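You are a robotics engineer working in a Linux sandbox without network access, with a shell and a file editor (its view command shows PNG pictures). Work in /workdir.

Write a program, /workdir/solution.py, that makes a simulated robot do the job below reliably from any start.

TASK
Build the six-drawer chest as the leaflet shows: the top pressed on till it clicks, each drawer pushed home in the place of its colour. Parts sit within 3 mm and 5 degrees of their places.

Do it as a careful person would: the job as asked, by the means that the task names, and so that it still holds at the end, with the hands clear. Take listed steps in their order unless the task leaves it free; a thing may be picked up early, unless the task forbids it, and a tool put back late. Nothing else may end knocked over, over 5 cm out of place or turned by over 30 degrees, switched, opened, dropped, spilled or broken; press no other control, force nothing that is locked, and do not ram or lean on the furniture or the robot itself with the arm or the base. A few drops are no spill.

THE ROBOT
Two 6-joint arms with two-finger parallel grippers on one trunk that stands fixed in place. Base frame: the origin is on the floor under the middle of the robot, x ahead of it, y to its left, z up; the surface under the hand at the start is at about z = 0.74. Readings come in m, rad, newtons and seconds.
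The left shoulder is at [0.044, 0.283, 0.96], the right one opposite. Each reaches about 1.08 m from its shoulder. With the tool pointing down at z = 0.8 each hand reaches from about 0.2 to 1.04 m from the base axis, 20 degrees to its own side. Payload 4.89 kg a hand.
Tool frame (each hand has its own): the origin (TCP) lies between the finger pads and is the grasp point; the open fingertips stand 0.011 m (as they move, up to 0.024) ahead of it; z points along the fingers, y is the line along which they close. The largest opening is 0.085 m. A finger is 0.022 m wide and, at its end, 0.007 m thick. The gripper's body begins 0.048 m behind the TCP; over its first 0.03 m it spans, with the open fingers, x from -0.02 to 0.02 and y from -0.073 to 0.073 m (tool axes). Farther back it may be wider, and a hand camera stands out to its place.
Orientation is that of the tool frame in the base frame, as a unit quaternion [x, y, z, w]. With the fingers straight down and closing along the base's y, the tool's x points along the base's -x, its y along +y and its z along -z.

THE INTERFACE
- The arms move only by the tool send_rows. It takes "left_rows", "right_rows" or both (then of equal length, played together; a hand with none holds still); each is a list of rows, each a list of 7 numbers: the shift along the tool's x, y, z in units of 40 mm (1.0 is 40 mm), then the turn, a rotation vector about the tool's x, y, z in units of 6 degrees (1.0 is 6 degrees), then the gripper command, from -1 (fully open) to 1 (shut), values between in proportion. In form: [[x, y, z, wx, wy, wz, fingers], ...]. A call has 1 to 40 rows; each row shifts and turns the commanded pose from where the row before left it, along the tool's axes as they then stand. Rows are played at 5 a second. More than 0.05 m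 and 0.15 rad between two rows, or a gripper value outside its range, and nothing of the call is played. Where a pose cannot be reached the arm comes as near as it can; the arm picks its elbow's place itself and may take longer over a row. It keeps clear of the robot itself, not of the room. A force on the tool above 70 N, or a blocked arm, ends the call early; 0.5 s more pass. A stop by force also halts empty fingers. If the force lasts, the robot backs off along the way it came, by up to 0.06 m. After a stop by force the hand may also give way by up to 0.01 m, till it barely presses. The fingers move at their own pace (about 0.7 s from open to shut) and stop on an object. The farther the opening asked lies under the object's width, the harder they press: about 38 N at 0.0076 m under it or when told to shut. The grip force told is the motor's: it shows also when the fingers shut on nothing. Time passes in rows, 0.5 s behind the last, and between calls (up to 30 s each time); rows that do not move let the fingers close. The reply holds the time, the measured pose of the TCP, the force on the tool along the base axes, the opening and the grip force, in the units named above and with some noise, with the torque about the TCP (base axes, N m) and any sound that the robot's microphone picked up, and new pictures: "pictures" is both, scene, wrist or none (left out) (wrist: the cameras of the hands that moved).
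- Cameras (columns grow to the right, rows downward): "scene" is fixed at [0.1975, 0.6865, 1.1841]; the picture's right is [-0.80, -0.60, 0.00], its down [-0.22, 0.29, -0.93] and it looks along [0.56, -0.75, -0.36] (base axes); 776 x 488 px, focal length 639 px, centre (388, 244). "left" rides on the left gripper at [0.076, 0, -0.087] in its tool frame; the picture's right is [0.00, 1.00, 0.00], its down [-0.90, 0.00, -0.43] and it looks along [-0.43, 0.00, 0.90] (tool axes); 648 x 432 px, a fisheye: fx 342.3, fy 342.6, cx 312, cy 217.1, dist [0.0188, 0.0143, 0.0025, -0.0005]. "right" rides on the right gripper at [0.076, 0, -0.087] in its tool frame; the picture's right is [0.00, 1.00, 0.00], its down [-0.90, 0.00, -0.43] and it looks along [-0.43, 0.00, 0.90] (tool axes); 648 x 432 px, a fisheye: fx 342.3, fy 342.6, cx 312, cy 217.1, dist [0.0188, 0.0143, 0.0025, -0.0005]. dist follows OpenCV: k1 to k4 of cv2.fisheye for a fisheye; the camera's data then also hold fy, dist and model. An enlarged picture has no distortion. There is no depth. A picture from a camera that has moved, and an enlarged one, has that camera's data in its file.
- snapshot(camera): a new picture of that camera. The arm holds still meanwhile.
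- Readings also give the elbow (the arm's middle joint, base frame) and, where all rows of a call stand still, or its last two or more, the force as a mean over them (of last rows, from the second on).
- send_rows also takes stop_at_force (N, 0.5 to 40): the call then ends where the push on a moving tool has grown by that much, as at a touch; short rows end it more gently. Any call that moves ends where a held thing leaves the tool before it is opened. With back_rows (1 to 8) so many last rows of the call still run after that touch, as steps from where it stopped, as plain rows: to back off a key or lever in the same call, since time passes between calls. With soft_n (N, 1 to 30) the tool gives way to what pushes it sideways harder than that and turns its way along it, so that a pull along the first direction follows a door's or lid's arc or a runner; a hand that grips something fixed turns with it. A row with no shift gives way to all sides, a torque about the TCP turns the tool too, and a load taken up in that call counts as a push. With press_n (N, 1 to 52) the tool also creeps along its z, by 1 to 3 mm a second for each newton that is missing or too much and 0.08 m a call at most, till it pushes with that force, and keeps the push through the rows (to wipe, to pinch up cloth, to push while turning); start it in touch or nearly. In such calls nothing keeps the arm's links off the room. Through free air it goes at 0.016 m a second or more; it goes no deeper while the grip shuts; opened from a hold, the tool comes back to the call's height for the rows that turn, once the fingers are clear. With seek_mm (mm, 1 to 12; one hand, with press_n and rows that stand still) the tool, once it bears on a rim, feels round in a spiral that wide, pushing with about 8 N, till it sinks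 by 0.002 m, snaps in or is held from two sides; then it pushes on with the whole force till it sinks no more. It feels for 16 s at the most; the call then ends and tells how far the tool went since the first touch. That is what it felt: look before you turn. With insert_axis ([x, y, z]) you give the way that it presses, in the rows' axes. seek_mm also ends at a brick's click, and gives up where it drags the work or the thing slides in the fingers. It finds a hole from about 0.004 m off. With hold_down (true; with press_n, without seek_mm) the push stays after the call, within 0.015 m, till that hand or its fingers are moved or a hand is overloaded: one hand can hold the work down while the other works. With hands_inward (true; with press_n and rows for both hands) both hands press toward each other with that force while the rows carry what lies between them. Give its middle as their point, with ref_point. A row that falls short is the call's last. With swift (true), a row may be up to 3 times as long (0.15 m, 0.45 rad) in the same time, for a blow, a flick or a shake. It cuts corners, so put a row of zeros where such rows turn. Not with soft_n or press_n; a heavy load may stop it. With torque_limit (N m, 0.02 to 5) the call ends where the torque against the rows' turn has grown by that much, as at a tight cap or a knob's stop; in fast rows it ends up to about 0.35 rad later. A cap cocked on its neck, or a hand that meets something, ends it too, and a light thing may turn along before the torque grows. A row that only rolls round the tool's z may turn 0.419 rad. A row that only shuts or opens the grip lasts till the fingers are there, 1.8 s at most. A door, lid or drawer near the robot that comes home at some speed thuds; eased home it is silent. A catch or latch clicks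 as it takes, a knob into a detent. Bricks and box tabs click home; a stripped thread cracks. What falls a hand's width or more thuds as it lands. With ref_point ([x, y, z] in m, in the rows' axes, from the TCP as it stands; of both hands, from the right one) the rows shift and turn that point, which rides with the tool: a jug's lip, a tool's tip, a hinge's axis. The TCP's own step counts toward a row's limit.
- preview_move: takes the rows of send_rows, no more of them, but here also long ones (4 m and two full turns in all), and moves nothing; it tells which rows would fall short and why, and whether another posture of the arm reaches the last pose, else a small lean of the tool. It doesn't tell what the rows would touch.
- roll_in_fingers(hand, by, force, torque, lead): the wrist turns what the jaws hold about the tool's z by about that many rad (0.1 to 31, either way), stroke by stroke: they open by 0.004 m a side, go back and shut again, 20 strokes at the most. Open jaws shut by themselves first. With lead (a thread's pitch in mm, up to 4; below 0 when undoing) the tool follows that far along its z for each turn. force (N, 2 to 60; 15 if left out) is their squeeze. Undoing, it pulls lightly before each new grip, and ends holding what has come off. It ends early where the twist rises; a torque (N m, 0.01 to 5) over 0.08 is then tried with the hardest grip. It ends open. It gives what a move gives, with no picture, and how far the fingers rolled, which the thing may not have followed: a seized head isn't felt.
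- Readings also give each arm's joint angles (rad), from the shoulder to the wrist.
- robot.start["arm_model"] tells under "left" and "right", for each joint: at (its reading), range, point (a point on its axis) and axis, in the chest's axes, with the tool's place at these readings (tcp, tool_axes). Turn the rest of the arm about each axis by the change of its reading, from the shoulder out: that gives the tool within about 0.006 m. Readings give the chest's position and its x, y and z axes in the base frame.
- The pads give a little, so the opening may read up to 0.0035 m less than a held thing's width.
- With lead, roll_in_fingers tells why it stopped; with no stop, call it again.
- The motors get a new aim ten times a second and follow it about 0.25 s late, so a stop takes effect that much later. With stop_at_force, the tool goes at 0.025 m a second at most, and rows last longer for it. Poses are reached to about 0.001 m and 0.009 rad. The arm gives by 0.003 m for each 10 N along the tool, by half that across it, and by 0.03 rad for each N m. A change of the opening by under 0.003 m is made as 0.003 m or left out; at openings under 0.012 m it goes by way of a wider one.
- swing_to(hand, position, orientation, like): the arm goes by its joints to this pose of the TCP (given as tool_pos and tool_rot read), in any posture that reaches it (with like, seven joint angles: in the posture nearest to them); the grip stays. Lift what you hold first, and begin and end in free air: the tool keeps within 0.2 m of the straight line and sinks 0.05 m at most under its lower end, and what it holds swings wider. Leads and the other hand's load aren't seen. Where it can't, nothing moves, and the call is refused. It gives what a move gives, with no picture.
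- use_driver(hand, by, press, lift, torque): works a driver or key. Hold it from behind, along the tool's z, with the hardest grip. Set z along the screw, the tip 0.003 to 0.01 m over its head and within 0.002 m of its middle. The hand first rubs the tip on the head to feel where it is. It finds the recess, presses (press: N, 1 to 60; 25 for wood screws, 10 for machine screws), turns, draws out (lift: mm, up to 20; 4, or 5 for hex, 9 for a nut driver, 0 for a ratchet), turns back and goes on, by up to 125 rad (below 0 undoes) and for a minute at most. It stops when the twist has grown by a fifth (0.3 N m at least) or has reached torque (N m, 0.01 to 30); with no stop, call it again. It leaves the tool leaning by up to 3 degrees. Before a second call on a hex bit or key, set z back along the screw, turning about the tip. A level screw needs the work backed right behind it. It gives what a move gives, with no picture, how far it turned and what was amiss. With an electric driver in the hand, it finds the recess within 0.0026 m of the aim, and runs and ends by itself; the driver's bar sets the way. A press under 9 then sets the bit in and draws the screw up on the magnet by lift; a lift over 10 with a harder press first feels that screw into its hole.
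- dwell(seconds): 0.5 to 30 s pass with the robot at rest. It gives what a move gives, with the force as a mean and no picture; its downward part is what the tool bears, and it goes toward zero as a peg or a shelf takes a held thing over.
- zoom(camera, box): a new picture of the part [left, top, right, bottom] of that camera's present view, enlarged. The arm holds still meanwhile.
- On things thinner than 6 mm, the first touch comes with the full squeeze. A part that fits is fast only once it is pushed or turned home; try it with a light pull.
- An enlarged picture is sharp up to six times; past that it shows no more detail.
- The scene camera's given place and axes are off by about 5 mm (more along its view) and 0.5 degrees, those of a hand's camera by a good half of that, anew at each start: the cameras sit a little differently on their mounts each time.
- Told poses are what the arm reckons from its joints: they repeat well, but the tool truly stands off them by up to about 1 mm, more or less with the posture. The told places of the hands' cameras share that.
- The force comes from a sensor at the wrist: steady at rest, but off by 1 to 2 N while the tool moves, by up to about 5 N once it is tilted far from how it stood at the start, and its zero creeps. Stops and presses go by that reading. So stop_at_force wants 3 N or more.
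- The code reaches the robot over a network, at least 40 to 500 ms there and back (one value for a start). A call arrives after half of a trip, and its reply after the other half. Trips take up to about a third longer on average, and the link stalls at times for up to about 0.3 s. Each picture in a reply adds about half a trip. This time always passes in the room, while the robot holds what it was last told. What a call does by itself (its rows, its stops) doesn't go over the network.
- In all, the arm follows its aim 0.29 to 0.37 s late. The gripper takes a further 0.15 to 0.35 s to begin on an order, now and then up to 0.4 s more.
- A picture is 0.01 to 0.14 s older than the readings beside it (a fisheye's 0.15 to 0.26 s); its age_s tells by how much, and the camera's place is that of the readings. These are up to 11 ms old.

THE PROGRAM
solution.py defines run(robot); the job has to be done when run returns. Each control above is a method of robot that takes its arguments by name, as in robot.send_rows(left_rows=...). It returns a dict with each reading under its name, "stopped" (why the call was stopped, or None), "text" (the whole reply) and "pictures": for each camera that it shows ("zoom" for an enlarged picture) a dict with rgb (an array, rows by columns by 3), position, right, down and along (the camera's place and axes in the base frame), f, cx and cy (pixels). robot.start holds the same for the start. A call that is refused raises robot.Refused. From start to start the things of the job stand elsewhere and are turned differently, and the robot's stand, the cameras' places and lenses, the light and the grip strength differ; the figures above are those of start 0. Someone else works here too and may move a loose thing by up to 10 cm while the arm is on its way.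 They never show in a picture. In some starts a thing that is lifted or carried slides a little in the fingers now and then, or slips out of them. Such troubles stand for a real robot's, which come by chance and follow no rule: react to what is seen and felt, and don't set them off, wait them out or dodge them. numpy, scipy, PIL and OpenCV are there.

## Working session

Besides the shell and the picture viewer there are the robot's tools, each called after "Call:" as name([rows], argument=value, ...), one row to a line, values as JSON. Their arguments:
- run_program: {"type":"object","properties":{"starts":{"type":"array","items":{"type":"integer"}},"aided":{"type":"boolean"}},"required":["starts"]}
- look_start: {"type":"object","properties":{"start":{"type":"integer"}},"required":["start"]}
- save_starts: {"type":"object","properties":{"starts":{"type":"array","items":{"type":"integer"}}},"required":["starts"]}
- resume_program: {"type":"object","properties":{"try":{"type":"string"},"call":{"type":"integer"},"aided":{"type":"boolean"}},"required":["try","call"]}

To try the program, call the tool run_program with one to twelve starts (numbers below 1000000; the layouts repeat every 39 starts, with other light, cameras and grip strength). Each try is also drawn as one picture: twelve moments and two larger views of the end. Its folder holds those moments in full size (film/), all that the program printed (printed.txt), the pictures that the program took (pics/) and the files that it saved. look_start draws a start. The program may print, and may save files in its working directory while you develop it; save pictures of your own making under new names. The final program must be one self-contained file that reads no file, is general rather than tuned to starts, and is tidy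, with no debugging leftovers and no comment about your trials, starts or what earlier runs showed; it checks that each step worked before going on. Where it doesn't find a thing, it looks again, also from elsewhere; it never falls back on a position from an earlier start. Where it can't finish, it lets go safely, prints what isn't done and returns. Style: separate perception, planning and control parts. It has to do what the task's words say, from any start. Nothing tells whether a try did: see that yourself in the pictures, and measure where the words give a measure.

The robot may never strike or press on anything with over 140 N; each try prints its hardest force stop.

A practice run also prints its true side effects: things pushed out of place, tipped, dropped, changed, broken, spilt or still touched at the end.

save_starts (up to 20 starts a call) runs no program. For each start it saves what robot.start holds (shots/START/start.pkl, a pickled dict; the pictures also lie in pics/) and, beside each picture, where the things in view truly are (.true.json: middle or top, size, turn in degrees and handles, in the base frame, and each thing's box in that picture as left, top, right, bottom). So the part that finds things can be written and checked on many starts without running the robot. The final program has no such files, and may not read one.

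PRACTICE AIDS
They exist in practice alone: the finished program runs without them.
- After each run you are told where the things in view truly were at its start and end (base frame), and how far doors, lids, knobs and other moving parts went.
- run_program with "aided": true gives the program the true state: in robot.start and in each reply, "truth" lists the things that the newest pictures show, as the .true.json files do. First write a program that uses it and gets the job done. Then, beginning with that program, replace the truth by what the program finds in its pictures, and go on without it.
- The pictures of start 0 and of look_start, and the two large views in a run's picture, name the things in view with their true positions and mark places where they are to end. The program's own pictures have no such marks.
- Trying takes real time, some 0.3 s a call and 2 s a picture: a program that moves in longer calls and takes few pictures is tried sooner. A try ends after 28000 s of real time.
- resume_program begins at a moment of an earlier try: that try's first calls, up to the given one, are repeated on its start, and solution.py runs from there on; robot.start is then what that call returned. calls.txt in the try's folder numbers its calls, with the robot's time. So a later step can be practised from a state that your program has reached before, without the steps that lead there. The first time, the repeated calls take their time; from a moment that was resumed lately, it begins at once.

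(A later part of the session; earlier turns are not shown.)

```bash
cd /workdir; cat src/p2_perception.py
```

```text
# ======================================================================================
# Perception
# ======================================================================================

def told_pose(picture):
    axes = np.array([picture["right"], picture["down"], picture["along"]]).T
    return pose(1000 * np.asarray(picture["position"]), Rotation.from_matrix(axes).as_matrix())


def colour_masks(rgb):
    """Where a picture is clearly red, yellow or blue; where it is tinted so, even under glare; where it is grey."""
    red, green, blue = cv2.GaussianBlur(rgb, (0, 0), 0.8).astype(np.float32).transpose(2, 0, 1) + 4
    masks = {"red": (red > 1.55 * green) & (blue > 0.6 * green) & (red > 1.4 * blue),
             "yellow": (red < 1.7 * green) & (blue < 0.58 * green),
             "blue": (blue > 1.3 * red) & (blue > 1.15 * green),
             "grey": (red < 1.3 * blue) & (blue < 1.45 * red)}
    masks["tinted"] = (masks["red"] | (blue < 0.68 * green) | ((red > 1.12 * green) & (blue > 0.9 * green))
                       | ((blue > 1.14 * red) & (blue > 1.06 * green)))
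    return masks


class Camera:
    """The camera on one hand, and how it truly sits on its mount."""

    def __init__(self, robot, hand, tool):
        self.robot, self.hand = robot, hand
        self.lens = robot.snapshot(camera=hand)["pictures"][hand]
        self.on_tool = inverse(tool) @ told_pose(self.lens)
        self.mount_error = np.eye(4)

    def fisheye_pixels(self, tool, points):
        local = transform(inverse(tool @ self.on_tool @ self.mount_error), points)
        radius = np.hypot(local[:, 0], local[:, 1]) + 1e-9
        angle = np.arctan2(radius, local[:, 2])
        bent = angle * np.polyval([*self.lens["dist"][::-1], 1], angle ** 2)
        focal, centre = (self.lens["f"], self.lens["fy"]), (self.lens["cx"], self.lens["cy"])
        return local[:, :2] * (bent / radius)[:, None] * focal + centre

    def look(self, tool, points, blockers):
        """An enlarged picture of the points, as far as they are in view."""
        height, width = self.lens["rgb"].shape[:2]
        pixels = np.clip(self.fisheye_pixels(tool, points), 0, (width, height))
        low, high = pixels.min(0), pixels.max(0)
        size = np.minimum(np.maximum(high - low + 12, 64), (width, height))
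        corner = np.clip((low + high - size) / 2, 0, (width, height) - size)
        box = [int(value) for value in (*corner, *(corner + size))]
        return View(self.robot.zoom(camera=self.hand, box=box)["pictures"]["zoom"], self, blockers)


class View:
    """An undistorted picture with its camera's pose, and the grippers that may stand in it."""

    DIRECTIONS = 8

    def __init__(self, picture, camera, blockers):
        self.rgb, self.camera, self.blockers = np.ascontiguousarray(picture["rgb"]), camera, blockers
        self.focal, self.centre = picture["f"], np.array([picture["cx"], picture["cy"]])
        self.told = told_pose(picture)
        self.arm_error = np.eye(4)
        self.colours = colour_masks(self.rgb)
        self._tones, self._distances = {}, None

    @property
    def pose(self):
        return self.told @ self.camera.mount_error @ self.arm_error

    def project(self, points):
        """The points' pixels, and whether they lie within the picture."""
        local = transform(inverse(self.pose), points)
        pixels = self.focal * local[..., :2] / np.maximum(local[..., 2:], 1) + self.centre
        inside = (local[..., 2] > 20) & (pixels > 4).all(-1) & (pixels < np.array(self.rgb.shape[1::-1]) - 4).all(-1)
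        return pixels, inside

    def ray(self, pixel):
        direction = self.pose[:3, :3] @ [*((pixel - self.centre) / self.focal), 1]
        return direction / np.linalg.norm(direction)

    def tones(self, blur):
        """The picture, smoothed, on a scale where dark and light edges count alike."""
        if blur not in self._tones:
            self._tones[blur] = cv2.GaussianBlur(20 * np.sqrt(self.rgb.astype(np.float32) + 8), (0, 0), blur)
        return self._tones[blur]

    def edge_distances(self):
        """For each direction of edge, how far each pixel lies from such an edge."""
        if self._distances is None:
            slopes = np.array([cv2.Sobel(self.tones(1.0), cv2.CV_32F, *order) for order in ((1, 0), (0, 1))])
            strongest = (slopes ** 2).sum(0).argmax(2)[None, ..., None]
            across, down = np.take_along_axis(slopes, strongest, 3)[..., 0]
            edges = cv2.Canny(across.astype(np.int16), down.astype(np.int16), 16, 28, L2gradient=True) > 0
            direction = np.degrees(np.arctan2(down, across)) + 90
            self._distances = np.array([
                cv2.distanceTransform(np.uint8(~(edges & (np.abs(wrap(2 * (direction - angle))) < 44))), cv2.DIST_L2, 3)
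                for angle in np.arange(self.DIRECTIONS) * 180 / self.DIRECTIONS])
        return self._distances

    def edges_across(self, pixels, normals, reach, blur):
        """The strongest edges along each normal: their offsets in pixels, and their strengths up to 1."""
        steps = np.arange(-reach, reach + 1)
        profile = 0
        for aside in (-2, 0, 2):
            spots = pixels + aside * normals[:, ::-1] * (1, -1) - 0.5
            spots = np.float32(spots[:, None] + steps[:, None] * normals[:, None])
            profile = profile + cv2.remap(self.tones(blur), spots[..., 0], spots[..., 1], cv2.INTER_LINEAR,
                                          borderMode=cv2.BORDER_REPLICATE) / 3
        slope = np.linalg.norm(profile[:, 2:] - profile[:, :-2], axis=2) / 2
        before, here, after = slope[:, :-2], slope[:, 1:-1], slope[:, 2:]
        peak = (here > before) & (here >= after) & (here > 1.8 / np.sqrt(blur))
        offsets = steps[2:-2] + peak * 0.5 * (before - after) / np.minimum(before - 2 * here + after, -1e-6)
        strengths = peak * here / (here + 5)
        best = np.argsort(-strengths, axis=1)[:, :6]
        return np.take_along_axis(offsets, best, 1), np.take_along_axis(strengths, best, 1)


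class Sighting:
    """The edges of one body that one view should show."""

    def __init__(self, view, body, others, edges=None):
        self.view, self.body = view, body
        edges = body.shape.edges if edges is None else edges
        edges = edges[view.project(transform(body.pose, edges[:, :3]))[1]]
        solids = Boxes.joined([view.blockers, *(each.shape.solid.at(each.pose) for each in {body, *others})])
        self.edges = edges[~solids.hide(transform(body.pose, edges[:, :3]), view.pose[:3, 3])]

    def measure(self, scale):
        """Looks for edges within a few times scale of where the body's pose puts them.

        Gives for each edge point its place, the direction in space across the edge, the offsets
        of the edges found along it, their strengths and how exactly they can be told.
        """
        view = self.view
        points = transform(self.body.pose, self.edges[:, :3])
        rays = points - view.pose[:3, 3]
        across = np.cross(rays, self.edges[:, 3:] @ self.body.pose[:3, :3].T)
        across /= np.linalg.norm(across, axis=1, keepdims=True) + 1e-9
        normals = across @ view.pose[:3, :2]
        normals /= np.linalg.norm(normals, axis=1, keepdims=True) + 1e-9
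        pixels, inside = view.project(points)
        density = np.maximum(((view.project(points + 0.01 * across)[0] - pixels) * normals).sum(1) / 0.01, 0.05)
        typical = scale * np.median(density)
        offsets, strengths = view.edges_across(pixels, normals, int(max(6, 3 * typical + 3)), max(1, round(typical / 4)))
        return points, across, offsets / density[:, None], strengths * inside[:, None], np.maximum(scale, 0.6 / density)


def support(body, views, others=(), edges=None, least=0.3):
    """The share of the body's visible edges that the views show where its pose puts them.

    It is lessened where less than the share least of all the edges is visible.
    """
    edges = body.shape.edges if edges is None else edges
    found = total = 0
    for view in views:
        sighting = Sighting(view, body, others, edges)
        if len(sighting.edges):
            _, _, offsets, strengths, widths = sighting.measure(0.2)
            found += ((np.abs(offsets) < 1.6 * widths[:, None]) & (strengths > 0)).any(1).sum()
            total += len(offsets)
    return found / max(total, least * len(edges))


def refine(views, bodies, freedom, scales, others=(), arm_error=(0.5, 0.05), mount_error=None):
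    """Moves bodies so that their edges fall on those in the views.

    freedom maps each body that may move to the spreads of its shift and turn (own axes) and the
    point that it turns about; the other bodies only help to place the views. Each view may be
    off by arm_error, and with mount_error the cameras' mounts are calibrated as well.
    """
    priors = {body: spreads for body, (spreads, _) in freedom.items()}
    priors.update({view: np.repeat(arm_error, 3) for view in views})
    if mount_error:
        priors.update({view.camera: np.repeat(mount_error, 3) for view in views})
    slots = {key: slice(6 * index, 6 * index + 6) for index, key in enumerate(priors)}
    stiffness = np.concatenate(list(priors.values())) ** -2.0
    total = np.zeros(len(stiffness))
    for view in views:
        view.arm_error = np.eye(4)

    def leverage(matrix, points, across):
        return np.hstack([across @ matrix[:3, :3],
                          np.radians(np.cross(points - matrix[:3, 3], across) @ matrix[:3, :3])])

    for stage, scale in enumerate(scales):
        if stage % 3 == 0:
            sightings = [Sighting(view, body, [*bodies, *others]) for view in views for body in bodies]
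            sightings = [sighting for sighting in sightings if len(sighting.edges)]
        if not sightings:
            return
        blocks = []
        for sighting in sightings:
            view, body = sighting.view, sighting.body
            points, across, *found = sighting.measure(scale)
            slopes = np.zeros((len(points), len(total)))
            if body in freedom:
                slopes[:, slots[body]] = leverage(body.pose @ pose(freedom[body][1]), points, across)
            for key in {view, view.camera} & set(slots):
                slopes[:, slots[key]] = -leverage(view.pose, points, across)
            blocks.append((slopes, *found))
        step = robust_step(*map(np.concatenate, zip(*blocks)), stiffness, total)
        total += step
        for key, slot in slots.items():
            motion = pose(step[slot][:3]) @ turn(*step[slot][3:])
            if key in freedom:
                key.pose = key.pose @ about(freedom[key][1], motion)
            elif key in views:
                key.arm_error = key.arm_error @ motion
            else:
                key.mount_error = key.mount_error @ motion


def robust_step(slopes, offsets, strengths, widths, stiffness, total):
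    """Least squares in which each edge point leans on the found edges that suit it best."""
    step = np.zeros(len(total))
    for _ in range(8):
        shares = strengths * np.exp(-0.5 * ((offsets - (slopes @ step)[:, None]) / widths[:, None]) ** 2)
        shares /= shares.sum(1, keepdims=True) + 0.05
        weights = 0.1 / widths ** 2      # neighbouring points on an edge are far from independent
        normal = slopes.T @ (slopes * (weights * shares.sum(1))[:, None]) + np.diag(stiffness)
        step = np.linalg.solve(normal, slopes.T @ (weights * (shares * offsets).sum(1)) - stiffness * total)
    return step


def placed(points, poses):
    """The points under each of many poses."""
    return points @ poses[:, :3, :3].swapaxes(1, 2) + poses[:, None, :3, 3]


def colour_scores(shape, poses, view):
    """For each pose, the share of the shape's inner points that have its look."""
    pixels, inside = view.project(placed(shape.inner, poses))
    pixels = np.where(inside[..., None], pixels, 0).astype(int)
    return (view.colours[shape.look][pixels[..., 1], pixels[..., 0]] & inside).mean(1)


def outline_scores(outline, poses, view, tolerance):
    """For each pose, how much of the outline lies within tolerance of an edge that runs the same way."""
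    pixels, inside = view.project(placed(outline[:, :3], poses))
    along = view.project(placed(outline[:, :3] + outline[:, 3:6], poses))[0] - pixels
    rays = (view.pose[:3, 3] - poses[:, None, :3, 3]) @ poses[:, :3, :3] - outline[:, :3]
    facing = np.einsum("npk,pfk->npf", rays, outline[:, 6:12].reshape(-1, 2, 3)).max(2) > 0
    direction = np.rint(np.arctan2(along[..., 1], along[..., 0]) / np.pi * View.DIRECTIONS).astype(int)
    pixels = np.where(inside[..., None], pixels, 0).astype(int)
    apart = view.edge_distances()[direction % View.DIRECTIONS, pixels[..., 1], pixels[..., 0]]
    apart = apart * np.linalg.norm(rays[:, :1], axis=2) / view.focal
    return (np.exp(-0.5 * (apart / tolerance) ** 2) * (inside & facing)).sum(1) / (facing.sum(1) + 1)


def rank_poses(shape, poses, views, tolerance=2.5):
    """The more promising of many poses, best first; each is judged by the view that suits it best."""
    def scores(score):
        best = np.zeros(len(poses))
        for view in views:
            shown = np.flatnonzero(view.project(placed(shape.centre[None], poses)[:, 0])[1])
            for batch in np.array_split(shown, len(shown) // 2000 + 1):
                best[batch] = np.maximum(best[batch], score(poses[batch], view))
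        return best

    poses = poses[scores(lambda batch, view: colour_scores(shape, batch, view)) >= 0.6]
    for points, keep in ((24, 6000), (200, 6000)):
        order = np.argsort(-scores(lambda batch, view: outline_scores(shape.outline[:points], batch, view, tolerance)))
        poses = poses[order[:keep]]
    return poses


def distinct(shape, poses, apart):
    """Yields the poses in their order, but for those that lie near an earlier one."""
    while len(poses):
        yield poses[0]
        ends = placed(shape.inner[[0, -1]], poses)
        poses = poses[np.linalg.norm(ends - ends[0], axis=2).max(1) > apart]


def level_poses(shape, views, middle, half_size, yaws):
    """Level poses at the height of middle, all over a region, wherever the views show the shape's look."""
    spots = grid(spread(half_size[0], 4), spread(half_size[1], 4), (0,)) + middle
    coloured = np.zeros(len(spots), bool)
    for view in views:
        pixels, inside = view.project(spots + (0, 0, shape.centre[2]))
        pixels = np.where(inside[:, None], pixels, 0).astype(int)
        coloured |= cv2.dilate(np.uint8(view.colours[shape.look]), np.ones((9, 9)))[pixels[:, 1], pixels[:, 0]] & inside > 0
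    turned = np.array([turn(z=yaw) @ shift(*-shape.centre[:2]) for yaw in yaws])
    poses = np.repeat(turned[None], coloured.sum(), 0)
    poses[..., :3, 3] += spots[coloured, None]
    return poses.reshape(-1, 4, 4)


COARSE_TO_FINE = (3, 2, 1.3, 0.8, 0.5, 0.3, 0.2)
FIXED = 1e-3
LYING = (6, 6, 1.0, FIXED, FIXED, 6)
STANDING = (6, 6, 1.0, 1.5, 0.3, 6)
FOUND = 0.6                         # the least support of a part that counts as seen
SURE = 0.8                          # with this much, no better match is looked for among the lying parts


def resting_freedom(body):
    return {body: (STANDING if body.shape in (UPRIGHT, BACK) else LYING, body.shape.centre * (1, 1, 0))}


def showing(body, views):
    return [view for view in views if view.project(transform(body.pose, body.shape.inner))[1].mean() > 0.6]


def fit_resting(body, views, others, arm_error=(0.5, 0.05)):
    """Refines the pose of a part that rests on the board; gives its support."""
    views = showing(body, views)
    refine(views, [body], resting_freedom(body), COARSE_TO_FINE, others, arm_error)
    return support(body, views, others)


def fit_to_chest(part, spreads, pivot, starts, chest, views, others):
    """Refines where a part and the chest are, one against the other; gives the part's support.

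    The starting poses are tried in turn till one fits well; else the best is kept.
    """
    freedom = {part: (spreads, pivot), chest: ((1, 1, 0.6, FIXED, FIXED, 0.4), (0, 0, 0))}
    datum, fits = chest.pose, []
    for start in starts:
        part.pose, chest.pose = start, datum
        refine(views, [part, chest], freedom, (*COARSE_TO_FINE, 0.12, 0.12), others)
        fits.append((support(part, views, [chest, *others], least=0.08), part.pose, chest.pose))
        if fits[-1][0] >= SURE:
            break
    debug_print("    fits", [round(float(fit[0]), 2) for fit in fits])  # DBG
    rating, part.pose, chest.pose = max(fits, key=lambda fit: fit[0])
    return rating


def fit_held(part, tool, chest, views, others):
    """Fits a held part, which can slide along the pads and turn about their normal, but hardly otherwise."""
    def starts():
        yield expected
        turned = np.array([about(in_part[:3, 3], turn(*angle * normal)) for angle in spread(24, 2)])
        slid = np.array([shift(*along * (1 - normal[:2]), z) for along, z in grid(spread(60, 3), spread(15, 3))])
        poses = expected @ (turned[:, None] @ slid).reshape(-1, 4, 4)
        scores = sum(outline_scores(part.shape.outline[:120], poses, view, 1.5) for view in views)
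        yield from itertools.islice(distinct(part.shape, poses[np.argsort(-scores)], 5), 5)

    expected, in_part = part.pose, inverse(part.pose) @ tool
    normal = np.abs(in_part[:3, 1]).round()
    spreads = (*(3.0 - 2.6 * normal), *(0.6 + 3.4 * normal))
    return fit_to_chest(part, spreads, in_part[:3, 3], starts(), chest, views, others)


def fit_inserted(part, seat, outward, distances, chest, views, others):
    """Fits a part that stands out of its seat by about one of the distances."""
    starts = [chest.pose @ seat @ pose(distance * outward) for distance in distances]
    spreads = (*np.maximum((0.5, 1.0, 0.3), 4 * np.abs(outward)), 0.6, 0.6, 0.8)
    return fit_to_chest(part, spreads, part.shape.centre, starts, chest, views, others)


def drawer_colour(body, views):
    inside = transform(body.pose, grid(range(2, 112, 4), range(-26, 27, 4), (15,)))
    votes = np.zeros(len(DRAWER_COLOURS))
    for view in views:
        pixels, shown = view.project(inside)
        columns, rows = pixels[shown].astype(int).T
        votes += [view.colours[colour][rows, columns].sum() for colour in DRAWER_COLOURS]
    return DRAWER_COLOURS[votes.argmax()]


def find(shape, views, poses, count, others=(), arm_error=(0.5, 0.05)):
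    """Up to count parts of one kind that stand near any of the poses, where no other part does."""
    def outside(body):
        low, high = body.shape.inner.min(0)[:2] - 20, body.shape.inner.max(0)[:2] + 20
        centres = transform(inverse(body.pose), placed(shape.centre[None], poses)[:, 0])[:, :2]
        return poses[((centres < low) | (centres > high)).any(1)]

    for other in others:
        poses = outside(other)
    poses, ratings, found = rank_poses(shape, poses, views), {}, []
    sure = SURE if shape in (DRAWER, SHELF, TOP) else FOUND + 0.05
    while len(poses) and len(ratings) < count + 6 and sum(each >= sure for each in ratings.values()) < count:
        guesses = [Body(shape, poses[0])]
        if shape is DRAWER:
            guesses += [Body(shape, poses[0] @ about(shape.centre + (x, 0, 0), turn(z=180))) for x in (-1.5, 1)]
        fits = [fit_resting(guess, views, others, arm_error) for guess in guesses]
        body = guesses[np.argmax(fits)]
        ratings[body] = max(fits)
        debug_print("  candidate", body.name, describe(body.pose), np.round(fits, 2))  # DBG
        ends = placed(shape.inner[[0, -1]], poses)
        poses = poses[np.linalg.norm(ends - ends[0], axis=2).max(1) > 12]
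        if ratings[body] >= sure:
            poses = outside(body)
    for body in sorted(ratings, key=ratings.get, reverse=True):
        taken = Boxes.joined(each.hull for each in [*others, *found])
        if ratings[body] >= FOUND and len(found) < count and body.hull.clearance(taken) > -3:
            if shape is DRAWER:
                body.colour = drawer_colour(body, views)
            elif len(shape.marks):
                right_way_round(body, views, others)
            found.append(body)
    return found


def right_way_round(body, views, others):
    """Turns a top or a shelf end for end if its marks show at the other end; tells if they showed."""
    reversed_pose = body.pose @ about(body.shape.centre, turn(z=180))
    ratings = [support(Body(body.shape, each), views, others, body.shape.marks, least=1)
               for each in (body.pose, reversed_pose)]
    debug_print("  marks", body.name, np.round(ratings, 2))  # DBG
    if ratings[1] > ratings[0] + 0.25:
        body.pose = reversed_pose
    return abs(ratings[1] - ratings[0]) > 0.25


def read_leaflet(view, least_fill):
    """Finds the drawing of the finished chest: six fronts in two columns, two of each colour.

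    Gives the colours by row from the bottom and by column from the left, and the drawing's
    pixel; or None.
    """
    masks = np.array([view.colours[colour] for colour in DRAWER_COLOURS])
    coloured = cv2.morphologyEx(np.uint8(masks.any(0)), cv2.MORPH_OPEN, np.ones((2, 2)))
    joint = int(view.focal / 100) + 1
    count, labels = cv2.connectedComponents(cv2.dilate(coloured, np.ones((joint, joint))))
    up = view.pose[2, :2] / np.linalg.norm(view.pose[2, :2])
    right = np.array([-up[1], up[0]])
    best_fill, best = least_fill, None
    for label in range(1, count):
        pixels = np.argwhere((labels == label) & (coloured > 0))[:, ::-1]
        if len(pixels) < 250 or not masks[:, pixels[:, 1], pixels[:, 0]].any(1).all():
            continue
        corners = [pixels[np.argmax(pixels @ (across * right + height * up))]
                   for across, height in ((-1, -1), (1, -1), (1, 1), (-1, 1))]
        if not 0.8 < np.linalg.norm(corners[1] - corners[0]) / (np.linalg.norm(corners[3] - corners[0]) + 1) < 2.2:
            continue
        warp = cv2.getPerspectiveTransform(np.float32(corners), np.float32([(0, 0), (60, 0), (60, 60), (0, 60)]))
        fills = np.array([cv2.warpPerspective(np.float32(mask), warp, (60, 60)).reshape(3, 20, 2, 30).mean((1, 3))
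                          for mask in masks])
        winners = fills.argmax(0)
        fill = (2 * fills.max(0) - fills.sum(0)).min()
        debug_print("  leaflet cluster", pixels.mean(0).round(), len(pixels), winners.tolist(), round(fill, 2))  # DBG
        if fill > best_fill and (np.bincount(winners.ravel(), minlength=3) == 2).all():
            best_fill, best = fill, ([[DRAWER_COLOURS[index] for index in row] for row in winners], np.mean(corners, 0))
    return best


def triangulate(sightlines):
    """The point nearest to some lines, each given by a point and a direction."""
    across = [np.eye(3) - np.outer(direction, direction) for _, direction in sightlines]
    return np.linalg.solve(sum(across), sum(matrix @ point for matrix, (point, _) in zip(across, sightlines)))
```

```bash
cd /workdir; cat src/p3_planning.py src/p4_control.py
```

```text
# ======================================================================================
# Planning
# ======================================================================================

class Reach:
    """The geometry of one arm: a turning base, two long links and three wrist joints."""

    SLACK = 10.0                    # kept back from the stretched-out arm
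    ROLL_LIMIT = 168.0

    def __init__(self, model, chest_position):
        points, axes = 1000 * (np.array(model["point"]) + chest_position), np.array(model["axis"])
        flat = points - np.outer(points @ axes[1], axes[1])
        self.base = points[0]
        self.aside = (points[6] - points[0]) @ axes[1]
        self.links = np.linalg.norm(flat[3] - flat[1]), np.linalg.norm(flat[4] - flat[3])
        self.wrist_length = abs((points[6] - points[5]) @ axes[5])
        self.tool_length = (1000 * (np.array(model["tcp"]) + chest_position) - points[5]) @ model["tool_axes"][2]

    def posture(self, tool):
        """The base's turn, the end of the forearm, and the two bends of the wrist."""
        last = tool[:3, 3] - self.tool_length * tool[:3, 2]
        x, y, _ = last - self.base
        swing = np.arctan2(y, x) - np.arcsin(self.aside / max(np.hypot(x, y), 200))
        normal = np.array([-np.sin(swing), np.cos(swing), 0])
        link = np.cross(tool[:3, 2], normal)
        first = last - self.wrist_length * link / np.linalg.norm(link)
        return np.degrees(swing), first - self.aside * normal, first, last

    def spare(self, tool):
        """How much farther the arm could stretch; negative where it cannot take the pose."""
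        _, forearm_end, first, last = self.posture(tool)
        if -tool[:3, 0] @ (last - first) / self.wrist_length < np.cos(np.radians(self.ROLL_LIMIT)):
            return -1.0
        return sum(self.links) - self.SLACK - np.linalg.norm(forearm_end - self.base)

    def boxes(self, tool):
        """The forearm and the wrist."""
        _, forearm_end, first, last = self.posture(tool)
        span = forearm_end - self.base
        length = min(np.linalg.norm(span), sum(self.links))
        along = span / np.linalg.norm(span)
        upward = np.array([0, 0, 1]) - along[2] * along
        foot = (length ** 2 + self.links[0] ** 2 - self.links[1] ** 2) / (2 * length)
        rise = np.sqrt(max(self.links[0] ** 2 - foot ** 2, 0))
        elbow = self.base + foot * along + rise * upward / np.linalg.norm(upward)
        rods = []
        for start, end in ((elbow, forearm_end), (forearm_end, first), (first, last)):
            rod_length = np.linalg.norm(end - start)
            placed = pose(start, Rotation.align_vectors([end - start], [(0, 0, 1)])[0].as_matrix())
            rods.append(Boxes.spanning([((-45, 45), (-45, 45), (-55, rod_length + 45))]).at(placed))
        return Boxes.joined(rods)

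    def between(self, start, end, step, angle_step):
        """Poses along a straight line, turning the way round that the wrist allows."""
        def coordinates(tool):
            lean = Rotation.align_vectors([tool[:3, 2]], [(0, 0, -1)])[0]
            swing = self.posture(tool)[0]
            yaw = heading(pose(rotation=lean.inv().as_matrix()) @ tool @ turn(y=180))
            return np.array([*tool[:3, 3], *lean.as_rotvec(degrees=True), swing + wrap(yaw - swing)])

        first = coordinates(start)
        change = coordinates(end) - first
        angle = np.linalg.norm(change[3:6]) + abs(change[6])
        count = int(max(np.linalg.norm(change[:3]) / step, angle / angle_step) - 1e-6) + 1
        return [pose(each[:3]) @ turn(*each[3:6]) @ tool_pose((0, 0, 0), each[6], 0)
                for each in first + np.outer(np.arange(1, count + 1) / count, change)]


def plan_route(reach, start, goal, clearance, margin=14.0):
    """Corner poses of a free way from start to goal: straight, over the top or by a detour; else None."""
    def raised(tool, height):
        corner = shift(z=max(height - tool[2, 3], 0)) @ tool
        inward = (reach.base - tool[:3, 3]) * (1, 1, 0)
        for _ in range(20):
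            if reach.spare(corner) < 0:
                corner = pose(10 * inward / np.linalg.norm(inward)) @ corner
        return corner

    def free(first, last):
        tools = reach.between(first, last, 12, 4)
        for tool in tools[::-4] + tools:
            needed = min(margin, *(room - 0.5 + 0.15 * max(np.linalg.norm(tool[:3, 3] - end[:3, 3]) - 40, 0)
                                   for end, room in ends))
            if reach.spare(tool) < least_spare or clearance(tool) < needed:
                return False
        return True

    ends = [(start, clearance(start)), (goal, clearance(goal))]
    least_spare = min(reach.spare(start), 0) - 3
    if reach.spare(goal) < 0:
        return None
    if free(start, goal):
        return [goal]
    for height in min(start[2, 3], goal[2, 3]) + np.arange(40, 480, 40):
        corners = [start, raised(start, height), raised(goal, height), goal]
        if all(free(*leg) for leg in (corners[1:3], corners[:2], corners[2:])):
            return corners[1:]
    return detour(reach, start, goal, free)


def detour(reach, start, goal, free, tries=250):
    """Grows free ways out of both ends, through random corners above the line between them, till two meet."""
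    def nearest(ways):
        return ways[:1] + sorted(ways[1:], key=lambda way: np.linalg.norm(offset(way[-1], corner)[0]))[:3]

    dice = np.random.default_rng(0)
    line = reach.between(start, goal, 20, 10)
    outward, back = [[start]], [[goal]]
    for _ in range(tries):
        place, stance = (line[dice.choice((0, -1, dice.integers(len(line))))] for _ in range(2))
        corner = pose(place[:3, 3] + dice.uniform((-140, -180, 20), (100, 180, 240)), stance[:3, :3])
        joins = [next((way for way in nearest(ways) if free(way[-1], corner)), None) for ways in (outward, back)]
        if all(joins):
            return [*joins[0][1:], corner, *joins[1][::-1]]
        for ways, way in zip((outward, back), joins):
            if way:
                ways.append([*way, corner])
    return None


def viewing_pose(target, yaw, pitch, distance):
    """The tool pose that puts the target in the part of the picture which the fingers leave free."""
    tool = tool_pose((0, 0, 0), yaw, pitch)
    return pose(target - transform(tool, np.array([76, 0, -87]) + distance * np.array([-0.2, 0, 0.98]))) @ tool


def most_different(tools, count):
    """Some of the poses, turned as far from one another as they can be."""
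    chosen = tools[:1]
    while len(chosen) < min(count, len(tools)):
        chosen.append(max(tools, key=lambda tool: min(np.linalg.norm(offset(tool, each)[1]) for each in chosen)))
    return chosen


TABLE_HEIGHT = 740.0
BOARD_THICKNESS = 12.0
# The bench stands in a corner: the two walls and the window with its sill, relative to the frame.
ROOM = Boxes.spanning([((-2000, 600), (-900, -720), (-750, 1500)), ((420, 600), (-900, 1500), (-750, 1500)),
                       ((-2000, -456), (-720, -512), (540, 1500))])


class Scene:
    """What is known to stand on the table."""

    def __init__(self):
        self.frame = None
        self.datum = None           # the frame's pose as the survey found it
        self.parts = []
        self.colours = None         # of the drawers, by row from the bottom and column from the left
        self.leaflet = Boxes.spanning([])
        self.stands = Boxes.spanning([])
        self.surveyed = False

    @property
    def bodies(self):
        return [self.frame, *self.parts] if self.frame else []

    @property
    def board_height(self):
        return self.frame.pose[2, 3] if self.frame else TABLE_HEIGHT + BOARD_THICKNESS

    def without(self, *bodies):
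        return [body for body in self.bodies if body not in bodies]

    def built_in(self, *ignored):
        return [part for part in self.parts if part.seat is not None and part not in ignored]

    def loose(self, *ignored):
        return [part for part in self.parts if part.seat is None and part not in ignored]

    def chest(self, *ignored):
        """The frame with what is built into it, as one body."""
        return Body(assembled(self.built_in(*ignored)), self.datum)

    def move_frame(self, frame_pose):
        self.frame.pose = frame_pose
        for part in self.built_in():
            part.pose = frame_pose @ part.seat

    def free_places(self, places, drawers, *spaces):
        """Those of the places where one of the drawers would lie clear of all else, and of the spaces."""
        ignored = drawers if len(drawers) == 1 else ()
        taken = Boxes.joined([self.stands, self.leaflet, *spaces, *(body.hull for body in self.without(*ignored))])
        return [place for place in places if DRAWER.hull.at(place).clearance(taken) > 6]

    @property
    def walls(self):
        return ROOM.at(self.frame.pose) if self.frame else Boxes.spanning([])

    def obstacles(self, *ignored):
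        """The table and what is on it; till the survey is done, all that could stand there."""
        height = self.board_height + (0 if self.surveyed else 190)
        table = Boxes.spanning([((450, 1400), (-1000, 1000), (500, height))])
        return Boxes.joined([table, self.leaflet, *(body.hull for body in self.without(*ignored))])


@dataclass
class Step:
    """One part to build in: its seat relative to the frame, and the height of the opening above the seat."""
    title: str
    shape: Shape
    seat: np.ndarray
    colour: str = "grey"
    headroom: float = np.inf

    @property
    def outward(self):
        """The way out of the seat."""
        return np.array((-1, 0, 0) if self.shape in (SHELF, DRAWER) else (0, 0, 1))

    def suits(self, part):
        return (part.shape, part.colour) == (self.shape, self.colour)


def leaflet_steps(colours):
    """The steps in the leaflet's order, with the drawers' colours by row and column."""
    sides = list(zip(("left", "right"), COLUMNS))
    steps = [Step(f"the {side} upright", UPRIGHT, shift(-1.5, y, FLOOR))
             for side, y in zip(("right", "middle", "left"), POST_ROWS)]
    steps.append(Step("the back sheet", BACK, shift(54.6, 0, FLOOR) @ turn(z=90)))
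    steps.append(Step("the top", TOP, shift(z=POST_TOP)))
    for row, z in zip(("lower", "upper"), RIB_TOPS):
        steps += [Step(f"the {row} {side} shelf", SHELF, shift(FRONT + 1, y, z)) for side, y in sides]
    floors, ceilings = (FLOOR, *np.add(RIB_TOPS, SHELF_THICKNESS)), (*np.subtract(RIB_TOPS, LIP), POST_TOP)
    for row, pair, floor, ceiling in zip(("bottom", "middle", "top"), colours, floors, ceilings):
        steps += [Step(f"the {row} {side} drawer", DRAWER, shift(FRONT, y, floor), colour, ceiling - floor)
                  for (side, y), colour in zip(sides, pair)]
    return steps


def feeding_path(step):
    """Poses, relative to the seat, that feed a shelf or a drawer in as far as the fingers can follow.

    A shelf goes in well above its ribs. A drawer has little room under the lip of the shelf
    above: tilted, it tucks its upper rear edge under the lip, and then lifts the lower one in.
    """
    if step.shape is SHELF:
        return [shift(-out, 0, 7) for out in (134, 120, 28)]
    low = min(step.headroom - 31.5, 2.0)
    return [shift(x, 0, z) @ turn(y=tilt) @ shift(-112) for x, z, tilt in (
        (-26, low, 10), (-11, low, 10), (-2.2, low, 10), (-2.2, 1.9, 10), (4, 1.7, 5), (14, 1.2, 0), (69, 1.2, 0))]


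def spare_places():
    """Places on the board where a drawer can wait, relative to the frame."""
    return [shift(x, y) @ turn(z=yaw) @ shift(-52) for yaw in (0, -45, -90)
            for y in (*range(-160, -440, -20), 65, -65) for x in (-160, -110, -60, 0)]


def lane(step):
    """The space in front of an opening that a part and the fingers need, relative to the frame."""
    return Boxes.spanning([((-170, 0), (-52, 52), (-12, 60))]).at(step.seat)


@dataclass
class Grip:
    """A way to hold a part: the tool's pose relative to it, its width between the pads, and the opening before."""
    tool: np.ndarray
    width: float
    opening: float


def plate_grip(shape, along, pitch):
    """On the upper edge, with the hand toward the plate's -x end."""
    height, width = (113, 9) if shape is UPRIGHT else (120, 3)
    return Grip(tool_pose((along, 0, height), 0, pitch), width, 32)


def top_grip(side, pitch):
    return Grip(tool_pose((-1.4, 0, 37), 90 * side, pitch), 14, 45)


def shelf_grip(pitch):
    """Across the front end, with the fingertips just clear of the board."""
    depth = fingertip(55) * np.cos(np.radians(pitch)) + 11 * np.sin(np.radians(pitch))
    return Grip(tool_pose((5, 0, depth + 3.5 - RISER_HEIGHT), 0, pitch), 55.2, 68)


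def drawer_grip(along, yaw, pitch, opening=66):
    return Grip(tool_pose((along, 0, 30), yaw, pitch), 53.8, opening)


def drawer_grips():
    """The ways to hold a drawer only to move it: across its body, else by one wall."""
    across = [drawer_grip(along, yaw, pitch, opening) for along, yaw, pitch, opening
              in itertools.product((25, 55, 90), (0, 180), (0, 15, 30), (68, 61))]
    by_side = [Grip(tool_pose((55, side * 25.65, 36), yaw, pitch), 2.5, 16)
               for side, yaw, pitch in itertools.product((-1, 1), (0, 180), (0, 20))]
    by_back = [Grip(tool_pose((109, 0, 36), yaw, pitch), 6, 20) for yaw, pitch in itertools.product((-90, 90), (0, 15))]
    return across, by_side + by_back


def squared(part_pose, tool, grip):
    """Where a part goes when the pads close on it: square to them and midway between them."""
    in_hand = inverse(tool) @ part_pose
    normal = in_hand[:3, :3] @ grip.tool[:3, 1]
    motion = pose(rotation=Rotation.align_vectors([(0, 1, 0)], [normal])[0].as_matrix())
    in_hand = motion @ in_hand
    in_hand[1, 3] -= transform(in_hand, grip.tool[:3, 3])[1]
    return tool @ in_hand


def pushing_poses(shape):
    """Ways for the shut fingers to touch a part so as to push it home, relative to the part."""
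    def corner_at(point, yaw, pitch):
        return tool_pose(point, yaw, pitch) @ shift(11 * np.sign(pitch), 0, -fingertip(0))

    if shape is SHELF:
        return [corner_at((0, 0, -1), 0, 35)]
    if shape is DRAWER:
        return [corner_at((KNOB[0][0], 0, np.mean(KNOB[2])), 0, 35)]
    point, yaws = ((-1.4, 0, 36), (90, -90)) if shape is TOP else ((0, 0, 118), (0, 180))
    return [tool_pose(point, yaw, pitch) @ shift(-11 * np.sign(pitch), 0, -fingertip(0))
            for pitch in (0, 12, 24, 36) for yaw in yaws]
# ======================================================================================
# Control
# ======================================================================================

class Arm:
    """One arm with its gripper and camera."""

    def __init__(self, robot, hand):
        self.robot, self.hand = robot, hand
        self.side = 1 if hand == "left" else -1
        self.reach = Reach(robot.start["arm_model"][hand], robot.start["chest position"])
        self._read(robot.start)
        self.aim = self.tool        # the commanded pose, from which the next row starts
        self.command = -1.0
        self.camera = Camera(robot, hand, self.tool)
        self.held = None
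        self.in_hand = None         # the held part's pose relative to the tool
        self.grip = None
        self.taken_from = None      # where the held part rested
        self.dice = np.random.default_rng(1)

    def _read(self, reply):
        def value(name):
            return np.asarray(reply[f"{self.hand}_{name}"], float)

        self.tool = pose(1000 * value("tool_pos"), Rotation.from_quat(value("tool_rot")).as_matrix())
        self.force = value("mean force" if f"{self.hand}_mean force" in reply else "ft_force")
        self.opening = float(np.clip(1000 * value("finger_gap"), 0, FULL_OPENING))
        self.clicked = any(sound in reply["text"].partition("heard:")[2] for sound in ("snap", "click"))

    def hold(self, body):
        self.held, self.in_hand = body, inverse(self.tool) @ body.pose

    def tool_for(self, part_pose):
        """The tool pose that puts the held part there."""
        return part_pose @ inverse(self.in_hand)

    def boxes(self, tool=None, opening=None):
        tool = self.tool if tool is None else tool
        gripper = gripper_boxes(self.opening if opening is None else opening)
        return Boxes.joined([gripper.at(tool), self.reach.boxes(tool)])

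    def _send(self, rows, **options):
        """Plays rows; gives the reason if the robot stopped them."""
        reply = self.robot.send_rows(**{f"{self.hand}_rows": rows}, pictures="none", **options)
        self._read(reply)
        if self.held:
            self.held.pose = self.tool @ self.in_hand
        if reply["stopped"]:
            self.aim = self.tool
        debug_reply(self, reply)  # DBG
        if self.held and self.opening < self.grip.width - 5:
            name, self.held = self.held.name, None
            raise Lost(f"the {name} slipped out of the {self.hand} hand")
        return reply["stopped"]

    def _play(self, poses, **options):
        for start in range(0, len(poses), 40):
            rows = []
            for tool in poses[start:start + 40]:
                distance, angle = offset(self.aim, tool)
                step = np.where(np.abs([*distance, *angle]) < 1e-6, 0, [*distance / 40, *angle / 6])
                rows.append([*map(float, step), self.command])
                self.aim = tool
            stopped = self._send(rows, **options)
            if stopped:
                return stopped
        return None

    def _path(self, corners, step, angle_step, pause):
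        poses = [self.aim]
        for corner in corners:
            poses += self.reach.between(poses[-1], corner, step, angle_step) + [corner] * pause
        return poses[1:] + poses[-1:] * (2 - pause)

    def move(self, *corners, step=None):
        """Goes through free air along straight lines."""
        step = step or (30 if self.held else 45)
        stopped = self._play(self._path(corners, step, min(step / 5, 8), 1))
        if stopped:
            raise Trouble(f"the {self.hand} arm was stopped: {stopped}")
        distance, angle = offset(self.aim, self.tool)
        if np.linalg.norm(distance) > 10:
            self.aim = self.tool
            raise Trouble(f"the {self.hand} arm fell short by {np.linalg.norm(distance):.0f} mm")
        # Each landing scatters a little; only the part of the error that lasts is taken into the aim.
        share = 1.0 if np.linalg.norm(distance) > 1.5 or np.linalg.norm(angle) > 0.7 else 0.25
        self.aim = self.aim @ pose(share * distance) @ turn(*share * angle)

    def feel(self, *corners, force, step):
        """Goes along straight lines till it meets something; tells whether it did."""
        return bool(self._play(self._path(corners, step, max(step / 3, 0.4), 0), stop_at_force=force))

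    def press(self, way, force):
        """Aims so far into what the tool touches, then eases off again; tells whether something clicked."""
        start = self.aim
        self.feel(pose(way) @ start, force=force, step=2)
        clicked = self.clicked
        self._play(self._path([start], 5, 1, 0))
        return clicked or self.clicked

    def settle(self, part_pose, points, tolerance, tries=10):
        """Brings points of the held part to within tolerance (its own axes) of where part_pose has them.

        The joints stick, so that small corrections do nothing: the arm steps off and lands afresh.
        """
        for attempt in range(tries):
            if attempt:
                signs = self.dice.choice((-1, 1), 3)
                aside = self.tool_for(part_pose @ shift(-1.5, 1.5 * signs[0], 1.5)) @ turn(*0.5 * signs)
                self.move(aside, self.tool_for(part_pose), step=10)
            else:
                self.move(self.tool_for(part_pose), step=10)
            error = transform(inverse(part_pose) @ self.held.pose, points) - points
            if (np.abs(error) <= np.multiply(tolerance, 1 + 0.1 * attempt)).all():
                break
        debug_print("  settled after", attempt + 1, error.round(2).tolist())  # DBG

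    def set_opening(self, opening):
        self.command = float(np.clip(1 - 2 * opening / FULL_OPENING, -1, 1))
        self._send([[0.0] * 6 + [self.command]])

    def grasp(self, part, grip):
        self.set_opening(0)
        if abs(self.opening - grip.width + 1) > 4:
            self.set_opening(grip.opening)
            raise Trouble(f"the {self.hand} hand did not close on the {part.name}")
        self.grip, self.taken_from = grip, part.pose
        part.pose = squared(part.pose, self.tool, grip)
        self.hold(part)

    def let_go(self, opening):
        self.held = None
        self.set_opening(opening)
```

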